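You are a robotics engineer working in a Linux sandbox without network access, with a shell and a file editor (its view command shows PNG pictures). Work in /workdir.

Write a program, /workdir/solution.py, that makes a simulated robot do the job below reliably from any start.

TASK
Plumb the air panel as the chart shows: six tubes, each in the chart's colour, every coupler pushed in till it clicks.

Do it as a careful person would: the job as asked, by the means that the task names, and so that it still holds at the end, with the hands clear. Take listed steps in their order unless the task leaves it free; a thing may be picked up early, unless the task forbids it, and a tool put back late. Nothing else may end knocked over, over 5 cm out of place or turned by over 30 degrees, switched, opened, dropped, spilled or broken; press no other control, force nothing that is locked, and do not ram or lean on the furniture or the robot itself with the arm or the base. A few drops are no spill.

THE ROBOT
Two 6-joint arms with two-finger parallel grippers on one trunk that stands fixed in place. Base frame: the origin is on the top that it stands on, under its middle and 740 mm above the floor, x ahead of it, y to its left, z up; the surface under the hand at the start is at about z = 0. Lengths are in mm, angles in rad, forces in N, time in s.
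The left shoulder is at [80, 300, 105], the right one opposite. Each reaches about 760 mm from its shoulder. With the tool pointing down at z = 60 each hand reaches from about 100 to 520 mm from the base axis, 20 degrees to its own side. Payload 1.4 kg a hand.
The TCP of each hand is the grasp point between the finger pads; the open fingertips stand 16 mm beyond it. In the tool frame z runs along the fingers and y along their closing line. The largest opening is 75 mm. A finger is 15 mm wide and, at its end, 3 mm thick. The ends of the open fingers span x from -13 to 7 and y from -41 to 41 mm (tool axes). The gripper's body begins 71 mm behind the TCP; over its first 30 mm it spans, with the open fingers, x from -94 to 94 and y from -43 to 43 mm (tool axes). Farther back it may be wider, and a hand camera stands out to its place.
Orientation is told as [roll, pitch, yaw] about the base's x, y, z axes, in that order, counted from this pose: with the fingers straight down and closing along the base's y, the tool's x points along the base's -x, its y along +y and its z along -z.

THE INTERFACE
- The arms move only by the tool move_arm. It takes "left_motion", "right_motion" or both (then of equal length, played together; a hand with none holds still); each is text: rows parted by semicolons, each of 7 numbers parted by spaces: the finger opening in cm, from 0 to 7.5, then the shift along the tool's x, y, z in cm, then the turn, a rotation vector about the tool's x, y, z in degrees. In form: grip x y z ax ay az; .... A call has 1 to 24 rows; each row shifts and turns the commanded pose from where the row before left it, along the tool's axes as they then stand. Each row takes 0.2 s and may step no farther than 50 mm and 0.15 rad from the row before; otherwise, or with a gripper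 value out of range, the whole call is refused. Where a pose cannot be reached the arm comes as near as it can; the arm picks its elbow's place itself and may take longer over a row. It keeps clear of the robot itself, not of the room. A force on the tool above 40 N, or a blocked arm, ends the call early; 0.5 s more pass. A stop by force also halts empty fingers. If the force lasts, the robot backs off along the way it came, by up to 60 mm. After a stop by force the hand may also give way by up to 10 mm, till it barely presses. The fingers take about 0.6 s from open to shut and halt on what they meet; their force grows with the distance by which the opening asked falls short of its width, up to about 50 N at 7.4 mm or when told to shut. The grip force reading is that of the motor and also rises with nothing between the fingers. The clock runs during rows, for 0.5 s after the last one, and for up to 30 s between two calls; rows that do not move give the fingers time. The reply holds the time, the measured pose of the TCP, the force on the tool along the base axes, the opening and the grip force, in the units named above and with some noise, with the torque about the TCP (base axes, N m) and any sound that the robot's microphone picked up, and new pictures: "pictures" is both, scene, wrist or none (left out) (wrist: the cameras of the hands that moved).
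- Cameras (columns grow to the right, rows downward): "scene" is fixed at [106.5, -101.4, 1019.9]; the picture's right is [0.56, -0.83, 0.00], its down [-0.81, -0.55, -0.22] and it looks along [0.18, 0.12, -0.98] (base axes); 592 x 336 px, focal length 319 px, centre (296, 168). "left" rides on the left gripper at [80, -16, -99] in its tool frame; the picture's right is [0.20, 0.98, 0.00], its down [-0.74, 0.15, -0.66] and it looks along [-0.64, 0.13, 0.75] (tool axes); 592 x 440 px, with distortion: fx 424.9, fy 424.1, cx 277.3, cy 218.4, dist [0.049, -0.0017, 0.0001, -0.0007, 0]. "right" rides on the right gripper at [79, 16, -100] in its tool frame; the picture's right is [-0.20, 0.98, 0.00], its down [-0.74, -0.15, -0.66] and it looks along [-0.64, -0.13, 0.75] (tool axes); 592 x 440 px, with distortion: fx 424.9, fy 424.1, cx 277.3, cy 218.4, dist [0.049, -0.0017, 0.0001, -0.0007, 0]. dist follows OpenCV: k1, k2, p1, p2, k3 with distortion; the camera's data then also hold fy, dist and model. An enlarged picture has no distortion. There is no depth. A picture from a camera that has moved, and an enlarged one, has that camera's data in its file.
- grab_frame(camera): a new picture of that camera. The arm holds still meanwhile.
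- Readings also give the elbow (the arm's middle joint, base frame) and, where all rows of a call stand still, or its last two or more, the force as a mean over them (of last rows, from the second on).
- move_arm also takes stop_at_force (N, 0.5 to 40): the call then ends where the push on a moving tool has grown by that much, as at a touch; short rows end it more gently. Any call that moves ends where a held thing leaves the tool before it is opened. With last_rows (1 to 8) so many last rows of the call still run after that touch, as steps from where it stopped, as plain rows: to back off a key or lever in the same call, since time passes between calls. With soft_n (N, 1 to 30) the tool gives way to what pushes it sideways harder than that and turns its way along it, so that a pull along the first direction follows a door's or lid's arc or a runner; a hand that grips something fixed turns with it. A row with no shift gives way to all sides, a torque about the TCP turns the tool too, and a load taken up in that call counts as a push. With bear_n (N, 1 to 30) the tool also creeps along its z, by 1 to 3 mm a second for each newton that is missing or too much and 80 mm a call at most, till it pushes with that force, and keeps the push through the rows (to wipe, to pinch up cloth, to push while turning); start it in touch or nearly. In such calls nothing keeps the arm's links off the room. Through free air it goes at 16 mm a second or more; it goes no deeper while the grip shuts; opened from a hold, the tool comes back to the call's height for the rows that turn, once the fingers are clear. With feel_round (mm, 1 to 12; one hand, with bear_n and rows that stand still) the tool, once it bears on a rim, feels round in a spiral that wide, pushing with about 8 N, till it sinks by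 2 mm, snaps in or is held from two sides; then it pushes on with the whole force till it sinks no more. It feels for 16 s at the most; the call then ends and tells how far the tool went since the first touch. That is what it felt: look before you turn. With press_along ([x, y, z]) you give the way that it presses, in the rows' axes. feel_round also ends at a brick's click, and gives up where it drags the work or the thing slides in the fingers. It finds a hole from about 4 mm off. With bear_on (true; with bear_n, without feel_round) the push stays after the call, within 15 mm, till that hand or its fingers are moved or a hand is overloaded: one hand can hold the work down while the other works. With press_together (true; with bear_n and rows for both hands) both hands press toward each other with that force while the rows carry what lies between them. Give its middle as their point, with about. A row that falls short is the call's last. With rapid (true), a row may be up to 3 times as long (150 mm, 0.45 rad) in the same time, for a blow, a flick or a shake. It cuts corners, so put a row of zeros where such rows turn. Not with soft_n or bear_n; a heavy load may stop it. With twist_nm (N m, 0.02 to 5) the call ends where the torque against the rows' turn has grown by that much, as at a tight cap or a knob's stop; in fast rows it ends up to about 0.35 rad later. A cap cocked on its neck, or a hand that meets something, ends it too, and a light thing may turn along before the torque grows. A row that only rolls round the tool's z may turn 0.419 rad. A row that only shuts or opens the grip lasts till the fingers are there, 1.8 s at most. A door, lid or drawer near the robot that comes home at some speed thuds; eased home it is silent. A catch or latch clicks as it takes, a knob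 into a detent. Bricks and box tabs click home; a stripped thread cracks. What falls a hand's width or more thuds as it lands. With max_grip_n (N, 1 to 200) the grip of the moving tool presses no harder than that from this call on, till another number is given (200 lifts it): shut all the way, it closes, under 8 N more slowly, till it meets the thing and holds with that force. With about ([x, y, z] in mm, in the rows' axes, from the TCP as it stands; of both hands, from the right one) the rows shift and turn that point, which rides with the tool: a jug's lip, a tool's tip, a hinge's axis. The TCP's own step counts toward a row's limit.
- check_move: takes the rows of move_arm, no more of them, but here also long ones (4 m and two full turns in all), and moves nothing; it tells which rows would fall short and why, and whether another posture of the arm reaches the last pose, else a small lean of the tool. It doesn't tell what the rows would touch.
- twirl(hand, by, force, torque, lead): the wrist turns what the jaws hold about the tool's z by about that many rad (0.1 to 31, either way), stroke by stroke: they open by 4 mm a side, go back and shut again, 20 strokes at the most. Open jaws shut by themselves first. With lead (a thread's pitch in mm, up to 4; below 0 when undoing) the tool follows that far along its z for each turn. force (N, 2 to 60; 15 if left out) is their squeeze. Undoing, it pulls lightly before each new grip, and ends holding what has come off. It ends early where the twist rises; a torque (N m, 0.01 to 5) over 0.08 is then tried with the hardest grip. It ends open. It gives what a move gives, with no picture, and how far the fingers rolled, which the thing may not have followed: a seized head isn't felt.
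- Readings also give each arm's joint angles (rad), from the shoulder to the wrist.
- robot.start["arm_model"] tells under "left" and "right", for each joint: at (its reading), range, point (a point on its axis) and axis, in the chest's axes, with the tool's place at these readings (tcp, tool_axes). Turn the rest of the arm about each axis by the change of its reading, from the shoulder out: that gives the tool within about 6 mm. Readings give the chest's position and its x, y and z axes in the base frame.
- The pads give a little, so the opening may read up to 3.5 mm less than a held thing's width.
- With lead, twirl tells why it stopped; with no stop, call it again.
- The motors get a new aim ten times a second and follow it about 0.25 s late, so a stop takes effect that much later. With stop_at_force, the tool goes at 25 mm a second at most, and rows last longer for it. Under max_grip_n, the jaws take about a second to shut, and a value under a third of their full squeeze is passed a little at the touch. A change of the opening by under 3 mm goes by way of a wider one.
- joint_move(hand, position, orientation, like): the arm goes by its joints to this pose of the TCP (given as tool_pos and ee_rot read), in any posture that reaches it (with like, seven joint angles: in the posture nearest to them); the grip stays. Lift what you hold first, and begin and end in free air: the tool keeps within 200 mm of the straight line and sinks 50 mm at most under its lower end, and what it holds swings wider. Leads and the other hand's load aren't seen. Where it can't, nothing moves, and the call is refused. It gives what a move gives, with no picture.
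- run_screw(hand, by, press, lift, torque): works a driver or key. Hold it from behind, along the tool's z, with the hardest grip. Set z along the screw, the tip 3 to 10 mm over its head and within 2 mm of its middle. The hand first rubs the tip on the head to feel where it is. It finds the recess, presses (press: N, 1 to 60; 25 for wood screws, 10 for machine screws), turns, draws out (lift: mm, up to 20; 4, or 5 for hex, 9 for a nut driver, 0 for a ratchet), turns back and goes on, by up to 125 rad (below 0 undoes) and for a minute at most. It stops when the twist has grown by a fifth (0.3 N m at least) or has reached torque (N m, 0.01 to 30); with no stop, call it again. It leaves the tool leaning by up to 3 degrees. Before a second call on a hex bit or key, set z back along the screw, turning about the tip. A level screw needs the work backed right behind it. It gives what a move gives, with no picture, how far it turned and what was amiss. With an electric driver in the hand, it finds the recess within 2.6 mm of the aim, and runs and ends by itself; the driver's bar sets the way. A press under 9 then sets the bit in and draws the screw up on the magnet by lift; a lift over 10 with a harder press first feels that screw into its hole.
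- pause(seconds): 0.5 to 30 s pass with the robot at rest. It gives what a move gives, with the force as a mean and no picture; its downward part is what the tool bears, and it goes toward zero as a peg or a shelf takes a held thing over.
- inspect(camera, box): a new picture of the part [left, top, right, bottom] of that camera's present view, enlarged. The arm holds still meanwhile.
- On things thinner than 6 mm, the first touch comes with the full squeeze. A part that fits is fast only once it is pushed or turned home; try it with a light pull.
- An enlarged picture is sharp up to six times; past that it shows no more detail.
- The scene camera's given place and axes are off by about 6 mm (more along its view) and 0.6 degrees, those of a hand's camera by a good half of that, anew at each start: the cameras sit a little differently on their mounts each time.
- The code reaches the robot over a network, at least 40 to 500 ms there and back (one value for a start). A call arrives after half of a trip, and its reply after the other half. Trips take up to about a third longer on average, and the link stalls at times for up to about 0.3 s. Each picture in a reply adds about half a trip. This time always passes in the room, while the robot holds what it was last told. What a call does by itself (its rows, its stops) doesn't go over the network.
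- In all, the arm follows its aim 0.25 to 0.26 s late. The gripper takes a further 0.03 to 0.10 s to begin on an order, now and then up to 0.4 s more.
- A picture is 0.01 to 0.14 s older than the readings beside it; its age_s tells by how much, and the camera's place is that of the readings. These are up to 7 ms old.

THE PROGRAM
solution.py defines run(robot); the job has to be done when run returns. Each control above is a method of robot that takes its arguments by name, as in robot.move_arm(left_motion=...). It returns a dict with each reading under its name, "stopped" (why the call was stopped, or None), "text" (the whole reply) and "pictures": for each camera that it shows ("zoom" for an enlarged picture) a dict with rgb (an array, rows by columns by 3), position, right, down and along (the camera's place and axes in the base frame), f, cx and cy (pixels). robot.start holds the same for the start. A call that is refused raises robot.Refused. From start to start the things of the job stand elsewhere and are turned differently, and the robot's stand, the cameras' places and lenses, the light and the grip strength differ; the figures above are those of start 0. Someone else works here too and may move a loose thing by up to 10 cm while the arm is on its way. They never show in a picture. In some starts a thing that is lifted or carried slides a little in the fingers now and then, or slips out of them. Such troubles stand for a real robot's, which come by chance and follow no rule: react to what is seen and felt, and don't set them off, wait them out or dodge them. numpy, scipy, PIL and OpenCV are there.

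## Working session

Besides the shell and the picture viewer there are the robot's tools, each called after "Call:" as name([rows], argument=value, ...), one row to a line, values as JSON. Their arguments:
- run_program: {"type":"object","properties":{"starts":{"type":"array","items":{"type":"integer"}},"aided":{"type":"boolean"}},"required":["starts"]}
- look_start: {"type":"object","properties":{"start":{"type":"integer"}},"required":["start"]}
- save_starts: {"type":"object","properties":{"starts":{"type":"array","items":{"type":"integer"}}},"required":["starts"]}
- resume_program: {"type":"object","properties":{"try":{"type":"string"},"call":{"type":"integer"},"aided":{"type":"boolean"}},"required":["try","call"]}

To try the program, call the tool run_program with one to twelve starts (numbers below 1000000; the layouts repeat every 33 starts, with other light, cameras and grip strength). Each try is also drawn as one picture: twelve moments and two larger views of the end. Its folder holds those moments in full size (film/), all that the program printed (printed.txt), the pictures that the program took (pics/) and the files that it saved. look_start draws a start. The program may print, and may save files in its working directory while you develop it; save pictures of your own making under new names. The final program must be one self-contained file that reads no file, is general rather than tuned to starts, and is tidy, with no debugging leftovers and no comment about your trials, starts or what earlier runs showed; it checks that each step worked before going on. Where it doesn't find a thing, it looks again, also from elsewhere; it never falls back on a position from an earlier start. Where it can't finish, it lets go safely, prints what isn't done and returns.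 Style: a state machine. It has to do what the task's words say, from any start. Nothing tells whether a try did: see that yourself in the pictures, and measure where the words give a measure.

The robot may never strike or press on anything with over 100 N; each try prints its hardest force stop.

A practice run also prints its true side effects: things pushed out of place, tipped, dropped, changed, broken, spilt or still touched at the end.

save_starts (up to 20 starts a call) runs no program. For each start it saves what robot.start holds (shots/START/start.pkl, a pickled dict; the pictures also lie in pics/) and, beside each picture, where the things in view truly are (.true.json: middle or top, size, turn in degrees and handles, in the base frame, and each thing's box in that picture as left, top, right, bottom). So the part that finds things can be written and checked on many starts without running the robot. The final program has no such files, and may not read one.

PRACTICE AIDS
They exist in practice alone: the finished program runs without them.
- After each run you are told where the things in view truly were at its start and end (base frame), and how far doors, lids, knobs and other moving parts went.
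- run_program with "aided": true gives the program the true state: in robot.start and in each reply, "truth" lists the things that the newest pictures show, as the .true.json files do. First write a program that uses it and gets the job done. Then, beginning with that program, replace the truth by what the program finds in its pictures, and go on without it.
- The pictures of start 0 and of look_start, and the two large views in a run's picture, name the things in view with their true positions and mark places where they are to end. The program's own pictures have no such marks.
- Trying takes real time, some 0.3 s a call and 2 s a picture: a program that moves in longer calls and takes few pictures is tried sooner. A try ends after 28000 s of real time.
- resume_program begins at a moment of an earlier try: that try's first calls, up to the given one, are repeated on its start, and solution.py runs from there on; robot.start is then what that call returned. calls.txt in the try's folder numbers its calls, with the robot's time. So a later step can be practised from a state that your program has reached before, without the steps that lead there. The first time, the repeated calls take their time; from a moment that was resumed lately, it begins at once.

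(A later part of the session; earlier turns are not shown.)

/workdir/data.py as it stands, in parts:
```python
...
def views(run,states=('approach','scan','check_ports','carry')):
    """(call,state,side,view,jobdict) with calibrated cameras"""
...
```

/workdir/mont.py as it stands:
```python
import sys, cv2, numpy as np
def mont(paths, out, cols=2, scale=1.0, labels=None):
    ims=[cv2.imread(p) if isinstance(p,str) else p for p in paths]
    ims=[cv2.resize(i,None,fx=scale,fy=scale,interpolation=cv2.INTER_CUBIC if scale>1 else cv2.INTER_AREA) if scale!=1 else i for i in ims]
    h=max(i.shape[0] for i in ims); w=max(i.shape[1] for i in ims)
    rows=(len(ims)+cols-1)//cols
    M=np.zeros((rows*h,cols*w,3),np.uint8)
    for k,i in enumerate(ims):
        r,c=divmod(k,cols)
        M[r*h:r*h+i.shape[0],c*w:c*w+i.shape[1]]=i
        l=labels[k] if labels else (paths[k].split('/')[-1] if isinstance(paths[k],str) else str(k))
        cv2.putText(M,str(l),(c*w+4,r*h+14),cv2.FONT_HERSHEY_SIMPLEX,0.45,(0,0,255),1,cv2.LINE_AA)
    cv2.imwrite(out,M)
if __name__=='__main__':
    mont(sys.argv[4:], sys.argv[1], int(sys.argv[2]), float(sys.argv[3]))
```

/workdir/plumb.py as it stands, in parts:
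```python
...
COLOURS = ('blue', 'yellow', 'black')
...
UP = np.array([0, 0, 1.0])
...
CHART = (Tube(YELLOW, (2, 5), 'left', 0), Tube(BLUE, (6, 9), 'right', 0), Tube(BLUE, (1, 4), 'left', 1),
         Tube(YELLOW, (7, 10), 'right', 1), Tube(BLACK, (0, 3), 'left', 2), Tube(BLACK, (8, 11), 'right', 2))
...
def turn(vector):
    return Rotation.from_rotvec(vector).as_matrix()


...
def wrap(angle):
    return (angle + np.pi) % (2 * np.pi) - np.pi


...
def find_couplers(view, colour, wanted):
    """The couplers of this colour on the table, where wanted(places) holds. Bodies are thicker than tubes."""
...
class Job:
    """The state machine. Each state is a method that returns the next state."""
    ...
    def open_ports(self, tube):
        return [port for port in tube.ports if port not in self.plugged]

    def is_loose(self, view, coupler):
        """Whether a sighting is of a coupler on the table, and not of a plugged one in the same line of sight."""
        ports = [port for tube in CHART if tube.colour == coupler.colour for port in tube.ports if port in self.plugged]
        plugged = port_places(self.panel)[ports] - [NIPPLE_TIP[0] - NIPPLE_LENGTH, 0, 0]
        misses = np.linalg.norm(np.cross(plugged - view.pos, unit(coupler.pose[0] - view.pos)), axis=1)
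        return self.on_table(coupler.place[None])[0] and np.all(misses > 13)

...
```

Call:
run_program(starts=[237,252,231,232,233,234,235,236,238,240,243,245], aided=true)

```text
start 237: the program ran to its end; ended at 277 s after 153 calls; force stops 0; side effects: none; picture: runs/029_start237/film.png
truly, at the start (base frame, mm): black air tube middle [254.0, 271.0, 4.0]; black coupler middle [362.0, 280.0, 7.0], turned -102.0 degrees; black coupler middle [349.0, 218.0, 7.0], turned -102.0 degrees; blue air tube middle [192.0, 119.0, 4.0]; blue coupler middle [294.0, 157.0, 7.0], turned -87.0 degrees; blue coupler middle [298.0, 93.0, 7.0], turned -87.0 degrees; yellow air tube middle [229.0, -36.0, 4.0]; yellow coupler middle [312.0, 36.0, 7.0], turned -66.0 degrees; yellow coupler middle [338.0, -23.0, 7.0], turned -66.0 degrees; blue air tube middle [255.0, -125.0, 4.0]; blue coupler middle [356.0, -80.0, 7.0], turned -83.0 degrees; blue coupler middle [362.0, -144.0, 7.0], turned -84.0 degrees; yellow air tube middle [185.0, -163.0, 6.0]; yellow coupler middle [286.0, -114.0, 7.0], turned -78.0 degrees; yellow coupler middle [290.0, -178.0, 7.0], turned -80.0 degrees; black air tube middle [252.0, -347.0, 4.0]
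truly, at the end (base frame, mm): black air tube middle [344.0, 145.0, 27.0]; black coupler middle [435.0, 250.0, 40.0], turned -90.0 degrees; black coupler middle [435.0, 40.0, 40.0], turned -90.0 degrees; blue air tube middle [338.0, 85.0, 23.0]; blue coupler middle [435.0, 170.0, 40.0], turned -90.0 degrees; blue coupler middle [434.0, 0.0, 40.0], turned -90.0 degrees; yellow air tube middle [338.0, 40.0, 22.0]; yellow coupler middle [435.0, 120.0, 40.0], turned -90.0 degrees; yellow coupler middle [435.0, -40.0, 40.0], turned -90.0 degrees; blue air tube middle [341.0, -176.0, 21.0]; blue coupler middle [435.0, -80.0, 40.0], turned -90.0 degrees; blue coupler middle [435.0, -240.0, 40.0], turned -90.0 degrees; yellow air tube middle [340.0, -196.0, 24.0]; yellow coupler middle [435.0, -120.0, 40.0], turned -90.0 degrees; yellow coupler middle [435.0, -290.0, 40.0], turned -91.0 degrees; black air tube middle [344.0, -265.0, 27.0]
RESULT plugged 12 tries [1. 1. 1. 1. 1. 1. 1. 2. 1. 1. 1. 1.] calls 153 t 277.4 cpu 24

start 252: the program ran to its end; ended at 401 s after 194 calls; force stops 0; side effects: none; picture: runs/029_start252/film.png
truly, at the start (base frame, mm): black air tube middle [187.0, 310.0, 4.0]; black coupler middle [293.0, 336.0, 7.0], turned -94.0 degrees; black coupler middle [289.0, 272.0, 7.0], turned -94.0 degrees; blue air tube middle [176.0, 120.0, 4.0]; blue coupler middle [266.0, 182.0, 7.0], turned -72.0 degrees; blue coupler middle [285.0, 121.0, 7.0], turned -72.0 degrees; yellow air tube middle [216.0, -16.0, 6.0]; yellow coupler middle [300.0, 61.0, 7.0], turned -60.0 degrees; yellow coupler middle [321.0, -6.0, 8.0], turned -66.0 degrees; blue air tube middle [273.0, -57.0, 4.0]; blue coupler middle [385.0, -60.0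, 7.0], turned -108.0 degrees; blue coupler middle [358.0, -120.0, 7.0], turned -105.0 degrees; yellow air tube middle [265.0, -254.0, 4.0]; yellow coupler middle [344.0, -178.0, 7.0], turned -63.0 degrees; yellow coupler middle [373.0, -235.0, 7.0], turned -63.0 degrees; black air tube middle [298.0, -348.0, 4.0]
truly, at the end (base frame, mm): black air tube middle [344.0, 195.0, 27.0]; black coupler middle [435.0, 300.0, 40.0], turned -90.0 degrees; black coupler middle [435.0, 90.0, 40.0], turned -90.0 degrees; blue air tube middle [338.0, 135.0, 23.0]; blue coupler middle [435.0, 220.0, 40.0], turned -89.0 degrees; blue coupler middle [435.0, 50.0, 40.0], turned -91.0 degrees; yellow air tube middle [337.0, 89.0, 21.0]; yellow coupler middle [434.0, 170.0, 40.0], turned -90.0 degrees; yellow coupler middle [435.0, 10.0, 40.0], turned -90.0 degrees; blue air tube middle [338.0, -110.0, 21.0]; blue coupler middle [435.0, -30.0, 40.0], turned -90.0 degrees; blue coupler middle [435.0, -190.0, 40.0], turned -90.0 degrees; yellow air tube middle [339.0, -154.0, 23.0]; yellow coupler middle [435.0, -70.0, 40.0], turned -90.0 degrees; yellow coupler middle [435.0, -240.0, 40.0], turned -90.0 degrees; black air tube middle [344.0, -214.0, 26.0]
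RESULT plugged 12 tries [1. 2. 1. 2. 1. 1. 1. 1. 1. 1. 1. 1.] calls 194 t 400.5 cpu 25

start 231: the program ran to its end; ended at 370 s after 201 calls; force stops 0; side effects: none; picture: runs/029_start231/film.png
truly, at the start (base frame, mm): black air tube middle [247.0, 371.0, 4.0]; black coupler middle [356.0, 369.0, 7.0], turned -108.0 degrees; black coupler middle [337.0, 308.0, 7.0], turned -108.0 degrees; blue air tube middle [179.0, 155.0, 6.0]; blue coupler middle [285.0, 186.0, 7.0], turned -90.0 degrees; blue coupler middle [281.0, 122.0, 8.0], turned -90.0 degrees; yellow air tube middle [272.0, 102.0, 4.0]; yellow coupler middle [380.0, 117.0, 7.0], turned -100.0 degrees; yellow coupler middle [370.0, 54.0, 7.0], turned -99.0 degrees; blue air tube middle [226.0, -80.0, 4.0]; blue coupler middle [328.0, -41.0, 7.0], turned -86.0 degrees; blue coupler middle [333.0, -104.0, 7.0], turned -86.0 degrees; yellow air tube middle [271.0, -228.0, 7.0]; yellow coupler middle [368.0, -184.0, 7.0], turned -83.0 degrees; yellow coupler middle [376.0, -248.0, 7.0], turned -83.0 degrees; black air tube middle [201.0, -239.0, 4.0]
truly, at the end (base frame, mm): black air tube middle [344.0, 194.0, 27.0]; black coupler middle [435.0, 300.0, 40.0], turned -90.0 degrees; black coupler middle [435.0, 90.0, 40.0], turned -90.0 degrees; blue air tube middle [338.0, 135.0, 24.0]; blue coupler middle [435.0, 220.0, 40.0], turned -90.0 degrees; blue coupler middle [435.0, 50.0, 40.0], turned -90.0 degrees; yellow air tube middle [338.0, 90.0, 21.0]; yellow coupler middle [435.0, 170.0, 40.0], turned -90.0 degrees; yellow coupler middle [435.0, 10.0, 40.0], turned -90.0 degrees; blue air tube middle [338.0, -110.0, 21.0]; blue coupler middle [435.0, -30.0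, 40.0], turned -90.0 degrees; blue coupler middle [435.0, -190.0, 40.0], turned -90.0 degrees; yellow air tube middle [340.0, -156.0, 24.0]; yellow coupler middle [435.0, -70.0, 40.0], turned -89.0 degrees; yellow coupler middle [435.0, -240.0, 40.0], turned -90.0 degrees; black air tube middle [344.0, -216.0, 28.0]
RESULT plugged 12 tries [1.  1.  1.  1.  1.1 1.  1.  1.  2.  1.  1.  1. ] calls 201 t 369.9 cpu 27

start 232: the program ran to its end; ended at 317 s after 153 calls; force stops 0; side effects: none; picture: runs/029_start232/film.png
truly, at the start (base frame, mm): black air tube middle [191.0, 269.0, 4.0]; black coupler middle [289.0, 316.0, 7.0], turned -82.0 degrees; black coupler middle [299.0, 253.0, 7.0], turned -82.0 degrees; blue air tube middle [263.0, 184.0, 4.0]; blue coupler middle [368.0, 214.0, 7.0], turned -91.0 degrees; blue coupler middle [367.0, 150.0, 7.0], turned -91.0 degrees; yellow air tube middle [228.0, 27.0, 4.0]; yellow coupler middle [317.0, 90.0, 7.0], turned -71.0 degrees; yellow coupler middle [338.0, 30.0, 7.0], turned -71.0 degrees; blue air tube middle [277.0, -92.0, 4.0]; blue coupler middle [358.0, -18.0, 7.0], turned -65.0 degrees; blue coupler middle [385.0, -76.0, 7.0], turned -65.0 degrees; yellow air tube middle [241.0, -131.0, 6.0]; yellow coupler middle [346.0, -123.0, 8.0], turned -107.0 degrees; yellow coupler middle [339.0, -190.0, 7.0], turned -107.0 degrees; black air tube middle [250.0, -365.0, 4.0]
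truly, at the end (base frame, mm): black air tube middle [344.0, 194.0, 28.0]; black coupler middle [435.0, 300.0, 40.0], turned -90.0 degrees; black coupler middle [435.0, 90.0, 40.0], turned -90.0 degrees; blue air tube middle [339.0, 134.0, 21.0]; blue coupler middle [435.0, 220.0, 40.0], turned -90.0 degrees; blue coupler middle [435.0, 50.0, 40.0], turned -90.0 degrees; yellow air tube middle [337.0, 91.0, 23.0]; yellow coupler middle [435.0, 170.0, 40.0], turned -90.0 degrees; yellow coupler middle [435.0, 10.0, 40.0], turned -90.0 degrees; blue air tube middle [337.0, -109.0, 23.0]; blue coupler middle [435.0, -30.0, 40.0], turned -90.0 degrees; blue coupler middle [435.0, -190.0, 40.0], turned -91.0 degrees; yellow air tube middle [339.0, -156.0, 22.0]; yellow coupler middle [435.0, -70.0, 40.0], turned -90.0 degrees; yellow coupler middle [435.0, -240.0, 40.0], turned -90.0 degrees; black air tube middle [344.0, -215.0, 28.0]
RESULT plugged 12 tries [1.  1.  1.  1.  1.  1.  1.  1.1 1.  1.  1.  1. ] calls 153 t 317.1 cpu 23

start 233: the program ran to its end; ended at 256 s after 141 calls; force stops 0; side effects: none; picture: runs/029_start233/film.png
truly, at the start (base frame, mm): black air tube middle [255.0, 311.0, 4.0]; black coupler middle [347.0, 370.0, 7.0], turned -74.0 degrees; black coupler middle [364.0, 309.0, 7.0], turned -74.0 degrees; blue air tube middle [271.0, 186.0, 4.0]; blue coupler middle [368.0, 237.0, 7.0], turned -79.0 degrees; blue coupler middle [380.0, 174.0, 7.0], turned -79.0 degrees; yellow air tube middle [273.0, 47.0, 4.0]; yellow coupler middle [381.0, 61.0, 7.0], turned -100.0 degrees; yellow coupler middle [371.0, -2.0, 7.0], turned -100.0 degrees; blue air tube middle [247.0, -77.0, 4.0]; blue coupler middle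 [354.0, -60.0, 7.0], turned -98.0 degrees; blue coupler middle [345.0, -124.0, 7.0], turned -98.0 degrees; yellow air tube middle [214.0, -217.0, 4.0]; yellow coupler middle [310.0, -166.0, 7.0], turned -79.0 degrees; yellow coupler middle [322.0, -229.0, 7.0], turned -79.0 degrees; black air tube middle [286.0, -393.0, 4.0]
truly, at the end (base frame, mm): black air tube middle [344.0, 195.0, 26.0]; black coupler middle [435.0, 300.0, 40.0], turned -90.0 degrees; black coupler middle [435.0, 90.0, 40.0], turned -90.0 degrees; blue air tube middle [338.0, 135.0, 23.0]; blue coupler middle [435.0, 220.0, 40.0], turned -90.0 degrees; blue coupler middle [435.0, 50.0, 40.0], turned -90.0 degrees; yellow air tube middle [338.0, 88.0, 20.0]; yellow coupler middle [435.0, 170.0, 39.0], turned -89.0 degrees; yellow coupler middle [435.0, 10.0, 40.0], turned -90.0 degrees; blue air tube middle [338.0, -110.0, 21.0]; blue coupler middle [435.0, -30.0, 40.0], turned -90.0 degrees; blue coupler middle [435.0, -190.0, 40.0], turned -90.0 degrees; yellow air tube middle [339.0, -155.0, 23.0]; yellow coupler middle [435.0, -70.0, 40.0], turned -90.0 degrees; yellow coupler middle [435.0, -240.0, 40.0], turned -90.0 degrees; black air tube middle [344.0, -214.0, 26.0]
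RESULT plugged 12 tries [1. 1. 1. 1. 1. 1. 1. 1. 1. 1. 1. 1.] calls 141 t 255.7 cpu 18

start 234: the program ran to its end; ended at 335 s after 155 calls; force stops 0; side effects: none; picture: runs/029_start234/film.png
truly, at the start (base frame, mm): black air tube middle [302.0, 306.0, 4.0]; black coupler middle [408.0, 329.0, 7.0], turned -95.0 degrees; black coupler middle [403.0, 265.0, 7.0], turned -95.0 degrees; blue air tube middle [265.0, 168.0, 4.0]; blue coupler middle [374.0, 162.0, 7.0], turned -110.0 degrees; blue coupler middle [352.0, 102.0, 7.0], turned -110.0 degrees; yellow air tube middle [237.0, 35.0, 4.0]; yellow coupler middle [346.0, 44.0, 7.0], turned -103.0 degrees; yellow coupler middle [332.0, -19.0, 7.0], turned -103.0 degrees; blue air tube middle [279.0, -99.0, 4.0]; blue coupler middle [380.0, -59.0, 7.0], turned -85.0 degrees; blue coupler middle [386.0, -122.0, 7.0], turned -85.0 degrees; yellow air tube middle [223.0, -254.0, 4.0]; yellow coupler middle [330.0, -234.0, 7.0], turned -97.0 degrees; yellow coupler middle [323.0, -298.0, 7.0], turned -97.0 degrees; black air tube middle [286.0, -423.0, 4.0]
truly, at the end (base frame, mm): black air tube middle [344.0, 144.0, 27.0]; black coupler middle [435.0, 250.0, 40.0], turned -90.0 degrees; black coupler middle [435.0, 40.0, 40.0], turned -90.0 degrees; blue air tube middle [338.0, 85.0, 21.0]; blue coupler middle [435.0, 170.0, 40.0], turned -90.0 degrees; blue coupler middle [434.0, 0.0, 40.0], turned -90.0 degrees; yellow air tube middle [337.0, 40.0, 24.0]; yellow coupler middle [435.0, 120.0, 40.0], turned -90.0 degrees; yellow coupler middle [435.0, -40.0, 40.0], turned -90.0 degrees; blue air tube middle [338.0, -160.0, 21.0]; blue coupler middle [435.0, -80.0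, 40.0], turned -90.0 degrees; blue coupler middle [435.0, -240.0, 40.0], turned -90.0 degrees; yellow air tube middle [339.0, -205.0, 23.0]; yellow coupler middle [435.0, -120.0, 40.0], turned -90.0 degrees; yellow coupler middle [435.0, -290.0, 40.0], turned -90.0 degrees; black air tube middle [344.0, -265.0, 26.0]
RESULT plugged 12 tries [2. 1. 1. 1. 1. 1. 1. 1. 1. 1. 1. 1.] calls 155 t 335.1 cpu 20

start 235: the program ran to its end; ended at 335 s after 187 calls; force stops 0; side effects: none; picture: runs/029_start235/film.png
truly, at the start (base frame, mm): black air tube middle [285.0, 282.0, 4.0]; black coupler middle [379.0, 335.0, 7.0], turned -77.0 degrees; black coupler middle [395.0, 273.0, 7.0], turned -76.0 degrees; blue air tube middle [237.0, 194.0, 4.0]; blue coupler middle [345.0, 220.0, 7.0], turned -92.0 degrees; blue coupler middle [338.0, 157.0, 7.0], turned -95.0 degrees; yellow air tube middle [227.0, -11.0, 4.0]; yellow coupler middle [304.0, 67.0, 7.0], turned -62.0 degrees; yellow coupler middle [334.0, 11.0, 7.0], turned -62.0 degrees; blue air tube middle [295.0, 23.0, 11.0]; blue coupler middle [394.0, 67.0, 7.0], turned -86.0 degrees; blue coupler middle [399.0, 3.0, 7.0], turned -86.0 degrees; yellow air tube middle [288.0, -232.0, 4.0]; yellow coupler middle [379.0, -172.0, 7.0], turned -73.0 degrees; yellow coupler middle [397.0, -233.0, 7.0], turned -73.0 degrees; black air tube middle [213.0, -304.0, 4.0]
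truly, at the end (base frame, mm): black air tube middle [344.0, 195.0, 27.0]; black coupler middle [435.0, 300.0, 40.0], turned -90.0 degrees; black coupler middle [435.0, 90.0, 40.0], turned -90.0 degrees; blue air tube middle [338.0, 135.0, 24.0]; blue coupler middle [435.0, 220.0, 40.0], turned -90.0 degrees; blue coupler middle [435.0, 50.0, 40.0], turned -90.0 degrees; yellow air tube middle [337.0, 89.0, 21.0]; yellow coupler middle [433.0, 170.0, 40.0], turned -90.0 degrees; yellow coupler middle [435.0, 10.0, 40.0], turned -90.0 degrees; blue air tube middle [338.0, -113.0, 24.0]; blue coupler middle [435.0, -30.0, 40.0], turned -90.0 degrees; blue coupler middle [435.0, -190.0, 40.0], turned -90.0 degrees; yellow air tube middle [322.0, -223.0, 13.0]; yellow coupler middle [408.0, -154.0, 7.0], turned -68.0 degrees; yellow coupler middle [435.0, -240.0, 40.0], turned -90.0 degrees; black air tube middle [344.0, -215.0, 27.0]
RESULT plugged 11 tries [1. 1. 3. 1. 1. 1. 1. 9. 1. 1. 1. 1.] calls 187 t 335.0 cpu 40

start 236: the program ran to its end; ended at 332 s after 163 calls; force stops 0; side effects: none; picture: runs/029_start236/film.png
truly, at the start (base frame, mm): black air tube middle [275.0, 324.0, 4.0]; black coupler middle [371.0, 377.0, 7.0], turned -78.0 degrees; black coupler middle [384.0, 315.0, 7.0], turned -78.0 degrees; blue air tube middle [178.0, 112.0, 5.0]; blue coupler middle [286.0, 132.0, 7.0], turned -97.0 degrees; blue coupler middle [276.0, 68.0, 8.0], turned -96.0 degrees; yellow air tube middle [288.0, 68.0, 4.0]; yellow coupler middle [387.0, 115.0, 7.0], turned -82.0 degrees; yellow coupler middle [396.0, 51.0, 7.0], turned -82.0 degrees; blue air tube middle [289.0, -88.0, 4.0]; blue coupler middle [396.0, -65.0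, 7.0], turned -95.0 degrees; blue coupler middle [391.0, -128.0, 7.0], turned -95.0 degrees; yellow air tube middle [215.0, -236.0, 4.0]; yellow coupler middle [278.0, -148.0, 7.0], turned -53.0 degrees; yellow coupler middle [317.0, -199.0, 7.0], turned -53.0 degrees; black air tube middle [287.0, -395.0, 4.0]
truly, at the end (base frame, mm): black air tube middle [344.0, 195.0, 27.0]; black coupler middle [435.0, 300.0, 40.0], turned -90.0 degrees; black coupler middle [435.0, 90.0, 40.0], turned -90.0 degrees; blue air tube middle [338.0, 135.0, 24.0]; blue coupler middle [435.0, 220.0, 40.0], turned -89.0 degrees; blue coupler middle [435.0, 50.0, 40.0], turned -90.0 degrees; yellow air tube middle [338.0, 91.0, 21.0]; yellow coupler middle [435.0, 170.0, 40.0], turned -90.0 degrees; yellow coupler middle [435.0, 10.0, 40.0], turned -90.0 degrees; blue air tube middle [338.0, -110.0, 20.0]; blue coupler middle [435.0, -30.0, 39.0], turned -90.0 degrees; blue coupler middle [435.0, -190.0, 39.0], turned -90.0 degrees; yellow air tube middle [339.0, -155.0, 23.0]; yellow coupler middle [435.0, -70.0, 40.0], turned -90.0 degrees; yellow coupler middle [435.0, -240.0, 40.0], turned -90.0 degrees; black air tube middle [344.0, -214.0, 27.0]
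RESULT plugged 12 tries [1. 1. 1. 1. 1. 1. 1. 1. 1. 1. 1. 2.] calls 163 t 331.9 cpu 22

start 238: the program ran to its end; ended at 294 s after 175 calls; force stops 0; side effects: none; picture: runs/029_start238/film.png
truly, at the start (base frame, mm): black air tube middle [264.0, 231.0, 7.0]; black coupler middle [331.0, 306.0, 7.0], turned -66.0 degrees; black coupler middle [379.0, 258.0, 8.0], turned -64.0 degrees; blue air tube middle [292.0, 197.0, 4.0]; blue coupler middle [404.0, 185.0, 7.0], turned -114.0 degrees; blue coupler middle [372.0, 127.0, 7.0], turned -108.0 degrees; yellow air tube middle [275.0, -91.0, 6.0]; yellow coupler middle [374.0, -58.0, 7.0], turned -90.0 degrees; yellow coupler middle [384.0, -121.0, 7.0], turned -92.0 degrees; blue air tube middle [270.0, -125.0, 4.0]; blue coupler middle [376.0, -90.0, 7.0], turned -89.0 degrees; blue coupler middle [373.0, -154.0, 7.0], turned -89.0 degrees; yellow air tube middle [259.0, -230.0, 4.0]; yellow coupler middle [368.0, -234.0, 7.0], turned -109.0 degrees; yellow coupler middle [347.0, -295.0, 7.0], turned -109.0 degrees; black air tube middle [256.0, -347.0, 4.0]
truly, at the end (base frame, mm): black air tube middle [343.0, 145.0, 26.0]; black coupler middle [433.0, 250.0, 40.0], turned -90.0 degrees; black coupler middle [435.0, 40.0, 39.0], turned -90.0 degrees; blue air tube middle [338.0, 85.0, 23.0]; blue coupler middle [435.0, 170.0, 40.0], turned -90.0 degrees; blue coupler middle [435.0, 0.0, 40.0], turned -90.0 degrees; yellow air tube middle [338.0, 40.0, 21.0]; yellow coupler middle [435.0, 120.0, 40.0], turned -90.0 degrees; yellow coupler middle [434.0, -40.0, 40.0], turned -90.0 degrees; blue air tube middle [338.0, -159.0, 21.0]; blue coupler middle [435.0,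 -80.0, 40.0], turned -90.0 degrees; blue coupler middle [435.0, -240.0, 40.0], turned -91.0 degrees; yellow air tube middle [339.0, -205.0, 23.0]; yellow coupler middle [435.0, -120.0, 40.0], turned -90.0 degrees; yellow coupler middle [435.0, -290.0, 40.0], turned -90.0 degrees; black air tube middle [344.0, -264.0, 27.0]
RESULT plugged 12 tries [1. 1. 1. 1. 1. 2. 1. 1. 1. 1. 1. 1.] calls 175 t 294.1 cpu 26

start 240: the program ran to its end; ended at 303 s after 152 calls; force stops 0; side effects: none; picture: runs/029_start240/film.png
truly, at the start (base frame, mm): black air tube middle [238.0, 340.0, 4.0]; black coupler middle [346.0, 356.0, 7.0], turned -99.0 degrees; black coupler middle [336.0, 292.0, 7.0], turned -99.0 degrees; blue air tube middle [234.0, 194.0, 4.0]; blue coupler middle [329.0, 247.0, 7.0], turned -78.0 degrees; blue coupler middle [343.0, 185.0, 7.0], turned -78.0 degrees; yellow air tube middle [253.0, 86.0, 4.0]; yellow coupler middle [360.0, 110.0, 7.0], turned -94.0 degrees; yellow coupler middle [355.0, 46.0, 7.0], turned -94.0 degrees; blue air tube middle [297.0, -12.0, 4.0]; blue coupler middle [404.0, 11.0, 7.0], turned -95.0 degrees; blue coupler middle [398.0, -53.0, 7.0], turned -95.0 degrees; yellow air tube middle [174.0, -49.0, 5.0]; yellow coupler middle [277.0, -14.0, 8.0], turned -89.0 degrees; yellow coupler middle [281.0, -78.0, 7.0], turned -89.0 degrees; black air tube middle [290.0, -287.0, 4.0]
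truly, at the end (base frame, mm): black air tube middle [344.0, 244.0, 27.0]; black coupler middle [435.0, 350.0, 40.0], turned -90.0 degrees; black coupler middle [435.0, 140.0, 40.0], turned -90.0 degrees; blue air tube middle [339.0, 184.0, 21.0]; blue coupler middle [435.0, 270.0, 40.0], turned -90.0 degrees; blue coupler middle [435.0, 100.0, 40.0], turned -90.0 degrees; yellow air tube middle [337.0, 140.0, 23.0]; yellow coupler middle [435.0, 220.0, 40.0], turned -90.0 degrees; yellow coupler middle [435.0, 60.0, 40.0], turned -90.0 degrees; blue air tube middle [343.0, -82.0, 21.0]; blue coupler middle [435.0, 20.0, 40.0], turned -88.0 degrees; blue coupler middle [435.0, -140.0, 40.0], turned -89.0 degrees; yellow air tube middle [339.0, -99.0, 22.0]; yellow coupler middle [435.0, -20.0, 39.0], turned -90.0 degrees; yellow coupler middle [434.0, -190.0, 40.0], turned -90.0 degrees; black air tube middle [344.0, -165.0, 28.0]
RESULT plugged 12 tries [1.  1.  1.  1.  1.  1.  1.  1.  1.  1.  1.1 1. ] calls 152 t 302.4 cpu 24

start 243: the program ran to its end; ended at 264 s after 147 calls; force stops 0; side effects: none; picture: runs/029_start243/film.png
truly, at the start (base frame, mm): black air tube middle [261.0, 385.0, 4.0]; black coupler middle [369.0, 369.0, 7.0], turned -116.0 degrees; black coupler middle [341.0, 311.0, 7.0], turned -116.0 degrees; blue air tube middle [248.0, 190.0, 4.0]; blue coupler middle [352.0, 223.0, 7.0], turned -89.0 degrees; blue coupler middle [353.0, 159.0, 7.0], turned -89.0 degrees; yellow air tube middle [229.0, 104.0, 4.0]; yellow coupler middle [338.0, 94.0, 7.0], turned -112.0 degrees; yellow coupler middle [314.0, 35.0, 7.0], turned -112.0 degrees; blue air tube middle [247.0, -6.0, 4.0]; blue coupler middle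 [356.0, -18.0, 7.0], turned -114.0 degrees; blue coupler middle [330.0, -77.0, 7.0], turned -114.0 degrees; yellow air tube middle [279.0, -126.0, 4.0]; yellow coupler middle [388.0, -122.0, 7.0], turned -105.0 degrees; yellow coupler middle [371.0, -183.0, 7.0], turned -105.0 degrees; black air tube middle [182.0, -356.0, 4.0]
truly, at the end (base frame, mm): black air tube middle [344.0, 195.0, 27.0]; black coupler middle [435.0, 300.0, 40.0], turned -90.0 degrees; black coupler middle [435.0, 90.0, 40.0], turned -90.0 degrees; blue air tube middle [338.0, 135.0, 23.0]; blue coupler middle [435.0, 220.0, 40.0], turned -90.0 degrees; blue coupler middle [435.0, 50.0, 40.0], turned -90.0 degrees; yellow air tube middle [338.0, 89.0, 21.0]; yellow coupler middle [435.0, 170.0, 40.0], turned -90.0 degrees; yellow coupler middle [435.0, 10.0, 40.0], turned -90.0 degrees; blue air tube middle [337.0, -107.0, 23.0]; blue coupler middle [435.0, -30.0, 40.0], turned -90.0 degrees; blue coupler middle [435.0, -190.0, 40.0], turned -91.0 degrees; yellow air tube middle [339.0, -156.0, 21.0]; yellow coupler middle [435.0, -70.0, 40.0], turned -90.0 degrees; yellow coupler middle [435.0, -240.0, 40.0], turned -90.0 degrees; black air tube middle [344.0, -214.0, 27.0]
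RESULT plugged 12 tries [1. 1. 1. 1. 1. 1. 1. 1. 1. 1. 1. 1.] calls 147 t 263.5 cpu 20

start 245: the program ran to its end; ended at 270 s after 145 calls; force stops 0; side effects: none; picture: runs/029_start245/film.png
truly, at the start (base frame, mm): black air tube middle [244.0, 358.0, 4.0]; black coupler middle [352.0, 344.0, 7.0], turned -115.0 degrees; black coupler middle [326.0, 285.0, 7.0], turned -115.0 degrees; blue air tube middle [192.0, 143.0, 4.0]; blue coupler middle [292.0, 186.0, 7.0], turned -84.0 degrees; blue coupler middle [299.0, 123.0, 7.0], turned -84.0 degrees; yellow air tube middle [302.0, 82.0, 4.0]; yellow coupler middle [402.0, 133.0, 7.0], turned -87.0 degrees; yellow coupler middle [406.0, 69.0, 7.0], turned -87.0 degrees; blue air tube middle [261.0, -66.0, 4.0]; blue coupler middle [366.0, -36.0, 7.0], turned -91.0 degrees; blue coupler middle [365.0, -100.0, 7.0], turned -91.0 degrees; yellow air tube middle [238.0, -253.0, 4.0]; yellow coupler middle [311.0, -173.0, 7.0], turned -59.0 degrees; yellow coupler middle [344.0, -228.0, 7.0], turned -59.0 degrees; black air tube middle [294.0, -256.0, 11.0]
truly, at the end (base frame, mm): black air tube middle [344.0, 194.0, 26.0]; black coupler middle [435.0, 300.0, 40.0], turned -90.0 degrees; black coupler middle [435.0, 90.0, 40.0], turned -90.0 degrees; blue air tube middle [339.0, 134.0, 23.0]; blue coupler middle [435.0, 220.0, 40.0], turned -90.0 degrees; blue coupler middle [435.0, 50.0, 40.0], turned -89.0 degrees; yellow air tube middle [338.0, 83.0, 21.0]; yellow coupler middle [435.0, 170.0, 40.0], turned -90.0 degrees; yellow coupler middle [435.0, 10.0, 40.0], turned -90.0 degrees; blue air tube middle [338.0, -110.0, 21.0]; blue coupler middle [435.0, -30.0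, 40.0], turned -90.0 degrees; blue coupler middle [435.0, -190.0, 40.0], turned -90.0 degrees; yellow air tube middle [338.0, -155.0, 24.0]; yellow coupler middle [435.0, -70.0, 40.0], turned -90.0 degrees; yellow coupler middle [435.0, -240.0, 40.0], turned -90.0 degrees; black air tube middle [344.0, -214.0, 30.0]
RESULT plugged 12 tries [1. 1. 1. 1. 1. 1. 1. 1. 1. 1. 1. 1.] calls 145 t 269.7 cpu 20
```

```bash
cd /workdir && ALL=1 python3 brief.py 029_start235 | cut -c1-420; python3 brief.py 029_start252 029_start231 029_start234 029_start236| sed 's/ stock.*//' | cut -c1-260
```

```text
===== 029_start235
[0 t=0] survey stock al380,341/17 al396,281/11 ul350,226/-1 ul344,162/-3 ur402,74/4 ll313,71/26(0.54,0.20) ll345,15/29(1.00,0.11) ur409,11/4 lr391,-162/16 lr409,-223/16 ar343,-282/-4 ar321,-337/-1
[7 t=11] scan stock al380,341/17 al396,281/11 ul349,226/-1 ul345,162/-2 ur402,75/7 ll313,71/26(0.54,0.19) ll346,15/29(0.99,0.12) ur410,10/4(0.79,0.02) lr391,-163/17 lr409,-224/16 ar343,-283/-4 ar320,-337/-1 stock al379,344/12 al396,283/12 ul349,226/-1 ul345,162/-2 ur402,75/7 ll313,71/26(0.54,0.19) ll346,15/29(0.99,0.12) ur410,10/4(0.79,0.02) lr391,-163/17 lr409,-224/16 ar343,-285/0 ar321,-338/0 stock al379,344/12 al3
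[15 t=33] END A H407,15/5 G z0.7 g12.7 s-0.5 P14:14,0,1 snap OK
[26 t=54] 2A H393,51/57 H392,54/58(0.9,0.03) G z-0.5 g12.8 s-0.5 P14:16,0,0 snap OK
[37 t=74] SIDE B H310,71/-163(-0.3,3.141592653589793)dip-5 G(-7,-14,0) z-0.8 g13.0
[46 t=85] lay_down
[48 t=88] let_go
[49 t=91] scan stock al380,341/17 al395,281/12 ul349,225/-2 ll317,211/55 ul344,163/-1 ll348,18/-13 lr386,-163/-167(0.92,0.13) lr409,-224/16 ar341,-284/-1 ar319,-337/-1
[52 t=99] 1B H350,15/-13 G z0.4 g12.7 s0.5 P14:17,2,0 snap OK
[62 t=118] SIDE B H317,219/61(0.98,0.24) G(-42,7,-14) z1.1 g13.1 s2.5 P14:11,1,0 P19:12,1,0 P19, -0.14:20,0,0 P19, 0.12:15,1,-3 P14:10,1,6 P19:12,1,6 P19, -0.14:12,1,6 P19, 0.12:12,1,5
[82 t=153] lay_down
[84 t=156] let_go
[85 t=158] scan stock al378,341/17 al395,280/11 ul347,230/-2 ll305,195/74 ul343,163/1 lr386,-162/-168(0.92,0.14) lr408,-223/16 ar341,-282/-4 ar319,-337/-1
[88 t=166] SIDE B H304,198/75dip4 G(-7,0,0) z0.5 g13.0 s0.0 P14:18,0,1 snap OK
[100 t=188] 1A H345,163/0 G(-14,21,-14) z0.9 g12.8 s0.5 P14:17,1,0 snap OK
[112 t=207] SIDE A H353,227/51 H352,229/52 G(-7,0,0) z0.5 g12.7 s0.0 P14:17,1,0 snap OK
[125 t=227] 2B
[125 t=227] END B H410,-224/18 G z-1.9 g12.8 s0.0 P14:14,-1,2 snap OK
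[136 t=247] 2B
[136 t=247] 2B
[136 t=247] 2B
[136 t=247] 2B
[136 t=247] X H342,-284/-4(0.79,0.17) G(0,-14,0) z2.2 g12.8 s0.0 P14:15,0,0 snap OK
[148 t=265] IN H302,-324/-59(0.98,0.0) H302,-327/-63(0.93,0.0) G z0.1 g13.0 s0.0 P14:17,0,0 snap OK
[159 t=286] P H397,281/15(0.93,0.0)(-0.6,0) G z0.6 g12.8 s-0.5 P14:16,1,0 snap OK
[170 t=305] OUT H375,321/56(0.94,0.0) H376,321/58(0.94,0.0) G z-0.6 g12.8 s0.0 P14:16,0,1 snap OK
[182 t=326] 2B
[182 t=326] 2B
[182 t=326] 2B
[182 t=326] 2B
[182 t=326] check_ports
[184 t=329] scan stock lr418,-145/22
[187 t=335] finish
[187 t=335] report
Not done: the yellow tube is not plugged into 2B.
===== 029_start252
[0 t=0] survey
[89 t=187] SIDE A H282,191/75 H278,195/75 G z0.9 g12.9 s-1.0 P14:16,0,0 P19:20,0,0 P19, -0.14:21,0,2 P19, 0.12:15,0,0 P14:11,1,6 P19:12,0,6 P19, -0.14:12,1,5 P19, 0.12:12,1,3
[113 t=234] lay_down
[115 t=237] let_go
[116 t=240] scan
[120 t=250] SIDE A H336,233/56 G z-0.4 g12.9 s-0.5 P14:17,0,0 P19:22,0,0 snap OK
[133 t=277] P H294,276/-2(0.94,0.0) >> call 137 left hand out of reach, approached as far as the arm can: row 1 (row 1: the arm would meet the robot's body; short by 13.0 mm and 0.017 r
[138 t=283] let_go
[139 t=285] scan
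[191 t=393] check_ports
[193 t=397] finish
[194 t=400] report
===== 029_start231
[0 t=0] survey
[73 t=135] 1A H315,91/-2(0.79,0.05)dip4
[76 t=139] scan
[88 t=164] 1A H307,69/-72(0.81,0.21)dip-5 H307,68/-65(0.57,0.25)dip-5 G(-7,21,-7) z2.6 g13.0 s-0.5 P14:4,0,-1 P14:9,0,5 P19:11,0,5 P19, -0.14:14,0,5 snap OK
[129 t=240] IN H313,-217/23(0.77,0.2)dip-5 G(-14,-14,-14) z0.3 g12.7 s-1.5 P14:2,0,-3 P14:9,0,5 P19:12,1,6 P19, -0.14:13,1,6 snap OK
[146 t=270] X H303,-198/4(0.74,0.15) G(-21,-14,-7) z1. g12.5 s-1.5 P14:-4,0,-6 P14:-3,-2,-2 P14:-2,0,-12 P14:2,3,-6 P14:11,-2,-2 P19:12,-2,-1 P19, -0.14:14,-2,0 P19, 0.12:10,-2,-1 P14:11,0,10 P19:12,0,9 P19, -0.14:14,0,10 P19, 0.12:10,0,8
[181 t=332] lay_down
[183 t=334] let_go
[184 t=337] scan
[187 t=343] X H359,-95/47 G(-14,-14,0) z0.2 g13.0 s-1.0 P14:16,0,1 snap OK
[198 t=364] check_ports
[200 t=367] finish
[201 t=370] report
===== 029_start234
[0 t=0] survey
[74 t=162] 1A H365,93/-20(0.67,0.22) G(7,-21,0) z1.8 g12.9 s0.5 P14:15,1,-1 P19:16,1,-1 P19, -0.14:17,1,0 snap OK
[134 t=289] OUT none none~ none~
[140 t=297] scan
[152 t=327] check_ports
[154 t=332] finish
[155 t=335] report
===== 029_start236
[0 t=0] survey
[50 t=103] SIDE A H298,124/-2(0.71,0.23) G(-14,21,-14) z-1.3 g13.2 s3.5 P14:0,0,-5 P14:9,0,0 snap OK
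[66 t=135] 1A H322,54/-57(0.46,0.4)dip-5 H324,51/-52(0.65,0.28)~ H323,50/-54(0.78,0.19) G(-21,14,0) z2.6 g13.0 s0.5 P14:18,1,1 snap OK
[115 t=234] IN none none~ none~
[121 t=241] scan
[135 t=272] P H390,310/12(0.93,0.0) G z0.2 g12.6 s-0.5 P14:7,1,-1 P19:9,2,0 P19, -0.14:13,1,0 P19, 0.12:18,2,0 snap OK
[160 t=324] check_ports
[162 t=329] finish
[163 t=332] report
```

```bash
cd /workdir && cat data.py pics.py; python3 pics.py 029_start235 3 1.0 39:left 50:right 51:right 86:right 186:right 185:right
```

```text
import dev,pickle,numpy as np,os
from plumb import *
def views(run,states=('approach','scan','check_ports','carry')):
    """(call,state,side,view,jobdict) with calibrated cameras"""
    L=dev.load(run); S=pickle.load(open(f'/workdir/runs/{run}/saves.pkl','rb')); keys=sorted(S); out=[]
    for n,s,r in L:
        if s in states and r.get('pictures'):
            ks=[k for k in keys if k[0]<n and k[1]==s] or keys[:1]
            d=pickle.loads(S[ks[-1]])
            for side,p in r['pictures'].items():
                if side in d['hands']:
                    h=d['hands'][side]; h.read(r); out.append((n,s,side,h.view(p),d,r.get('truth')))
    return out
import sys,dev,cv2
from mont import mont
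# python3 pics.py run cols scale call[:side] ...
L=dev.load(sys.argv[1]); ims=[];lab=[]
for a in sys.argv[4:]:
    rng,_,side=a.partition(':'); lo,_,hi=rng.partition('-'); hi=hi or lo
    for n,s,r in L:
        if int(lo)<=n<=int(hi):
            for k,p in r.get('pictures',{}).items():
                if k!='scene' and k.startswith(side): ims.append(p['rgb'][:300,:,::-1].copy()); lab.append(f'{n} {s} {k}')
mont(ims,'v/a.png',int(sys.argv[2]),float(sys.argv[3]),lab); print(lab)
['50 scan right', '51 scan right', '86 scan right', '186 scan right', '185 scan right']
```

View /workdir/v/a.png

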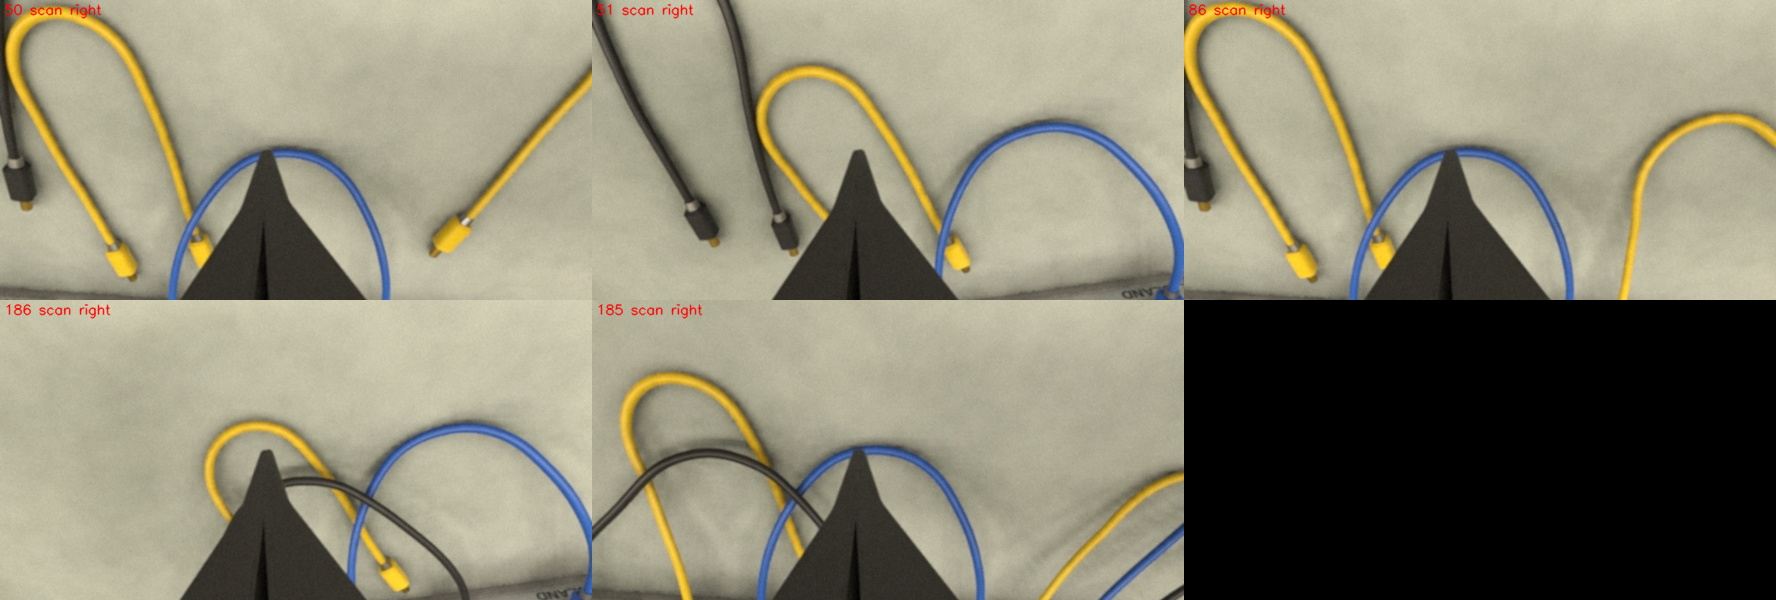

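```bash
cd /workdir && cat evalfit.py mkset.py; nproc; ls runs | sed 's/_start.*//' | uniq -c | tail -12; df -h . | tail -1
```

```text
import pickle,numpy as np,plumb,sys,time
from plumb import *
from multiprocessing import Pool
np.set_printoptions(precision=1,suppress=True,linewidth=200)
R=pickle.load(open('set020.pkl','rb'))
cases=[]
for i,(run,n,s,side,v,panel,plugged,T) in enumerate(R):
    if run=='020_start60' and n>150: continue
    for t in T:
        c=np.array(t['centre']); guess=panel[:2]+turn(panel[2]*UP)[:2,:2]@(c[:2]-[445,panel[1]-5])
        uv=v.project(np.r_[guess,7][None])
        if not(40<uv[0,0]<550 and 20<uv[0,1]<330) or not v.shows(uv)[0]: continue
        crowded=min([np.linalg.norm(c-u['centre']) for u in T if u is not t]+[99])<45 or abs(t['tilt']-90)>2
        if crowded or (s=='approach' and 150<uv[0,0]<430) or i%7==0: cases.append((i,t,guess,crowded))
def one(case):
    i,t,guess,crowded=case; run,n,s,side,v,panel,plugged,T=R[i]; col=COLOURS.index(t['name'].split()[0])
    f=[x for x in distinct(find_couplers(v,col,lambda P:np.linalg.norm(P-guess,axis=1)<30,[guess] if s=='approach' else [])) if np.linalg.norm(x.place-guess)<18]
    if not f: return None
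    f=max(f,key=lambda c:c.score-np.linalg.norm(c.place-guess)/100)
    return [*(f.place-guess),np.degrees(wrap(f.heading-panel[2]-np.radians(t['yaw']+90))),np.degrees(f.dip)-(90-t['tilt']),f.score,col,crowded,s=='approach',90-t['tilt']]
def test(label,show=False):
    t0=time.time()
    with Pool(2) as p: res=p.map(one,cases,8)
    ok=[k for k,r in enumerate(res) if r]; r=np.array([res[k] for k in ok],float); runs=np.array([R[cases[k][0]][0] for k in ok])
    for run in set(runs): m=runs==run; r[m,:2]-=np.median(r[m&(r[:,4]>.8),:2],0)
    bad=(np.hypot(r[:,0],r[:,1])>6.5)|(abs(r[:,2])>12); a=r[:,7]>0; g=~bad&a
    print(label,'n',len(cases),'miss',len(cases)-len(ok),'bad',[int((bad&(r[:,5]==k)).sum()) for k in range(3)],'bad&score>.6',(bad&(r[:,4]>.6)).sum(),'flips',(abs(r[:,2])>120).sum(),'rms xy,h',r[g,:3].std(0),
      'dip lvl',np.array([[r[g&(r[:,5]==k)&(abs(r[:,8])<3),3].mean(),r[g&(r[:,5]==k)&(abs(r[:,8])<3),3].std()] for k in range(3)]).ravel(),'tilted',np.array([r[g&(r[:,8]>3),3].mean(),r[g&(r[:,8]>3),3].std()]),'%.0fs'%(time.time()-t0),flush=True)
    if show:
        for k,row,b in zip(ok,r,bad):
            if b: print('  ',R[cases[k][0]][:4],row[:4],'%.2f'%row[4],COLOURS[int(row[5])])
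if __name__=='__main__': test('base',len(sys.argv)>1)
# approach views with the true couplers in them
import glob,pickle,numpy as np,data,plumb,sys
from multiprocessing import Pool
def f(run):
    out=[]
    for n,s,side,v,d,truth in data.views(run,('approach','scan')):
        T=[t for t in truth or [] if t['name'].endswith('coupler') and t['centre'][2]<35]
        out.append((run,n,s,side,v,d['panel'],d['plugged'],T))
    return out
runs=[r[5:] for r in sorted(glob.glob('runs/020*'))]
with Pool(4) as p: R=sum(p.map(f,runs),[])
pickle.dump(R,open('set020.pkl','wb')); print(len(R))
2
      1 018
      3 019
     12 020
      1 021
     12 022
     12 023
     12 024
     12 025
      1 026
     10 027
     12 028
     12 029
/dev/vda        252G   22G   61G  26% /
```

```bash
cd /workdir && cat > evalflip.py <<'E'
import glob,pickle,numpy as np,data,plumb,sys,time
from plumb import *
from multiprocessing import Pool
def f(run):
    out=[]
    for k,(n,s,side,v,d,truth) in enumerate(data.views(run,('approach','scan'))):
        panel=d['panel']; T=[t for t in truth or [] if t['name'].endswith('coupler') and t['centre'][2]<20]
        if panel is None: continue
        job=Job.__new__(Job); job.__dict__.update(d)
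        for col in {tube.colour for tube in CHART if job.open_ports(tube)}:
            if col==0 and k%3: continue
            for c in find_couplers(v,col,job.on_table):
                if c.score<0.25 or not job.is_loose(v,c): continue
                best=None
                for t in T:
                    if t['name'].startswith(COLOURS[col]):
                        g=panel[:2]+turn(panel[2]*UP)[:2,:2]@(np.array(t['centre'][:2])-[445,panel[1]-5]); dd=np.linalg.norm(g-c.place)
                        if dd<22 and (best is None or dd<best[0]): best=(dd,np.degrees(wrap(c.heading-panel[2]-np.radians(t['yaw']+90))),t['yaw']+90)
                out.append((run,n,s,side,col,*c.place,np.degrees(c.heading),c.score,best))
    return out
if __name__=='__main__':
    t0=time.time()
    runs=[r[5:] for p in ('025','027','029') for r in sorted(glob.glob(f'runs/{p}*'))]
    with Pool(2) as p: R=sum(p.map(f,runs,1),[])
    pickle.dump(R,open(sys.argv[1],'wb'))
    for col in range(3):
        M=[r for r in R if r[4]==col and r[-1]]; e=np.abs([r[-1][1] for r in M]); sc=np.array([r[8] for r in M]); th=np.abs([wrap(np.radians(r[-1][2])) for r in M])
        print(COLOURS[col],'matched',len(M),'unmatched',sum(r[4]==col and not r[-1] for r in R),'flips',(e>120).sum(),'flips>.7',((e>120)&(sc>.7)).sum(),'off>15',((e>15)&(e<=120)).sum(),'true backward',(th>1.9).sum(),'of them flipped',((th>1.9)&(e>120)).sum(),'good score',np.percentile(sc[e<15],[5,25,50]).round(2))
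    print(time.time()-t0)
E
timeout 570 python3 evalflip.py flip0.pkl
```

```text
blue matched 300 unmatched 1 flips 5 flips>.7 0 off>15 2 true backward 0 of them flipped 0 good score [0.72 0.88 0.91]
yellow matched 764 unmatched 4 flips 20 flips>.7 14 off>15 5 true backward 0 of them flipped 0 good score [0.72 0.94 0.96]
black matched 737 unmatched 612 flips 24 flips>.7 0 off>15 17 true backward 0 of them flipped 0 good score [0.73 0.9  0.94]
178.19904088974
```

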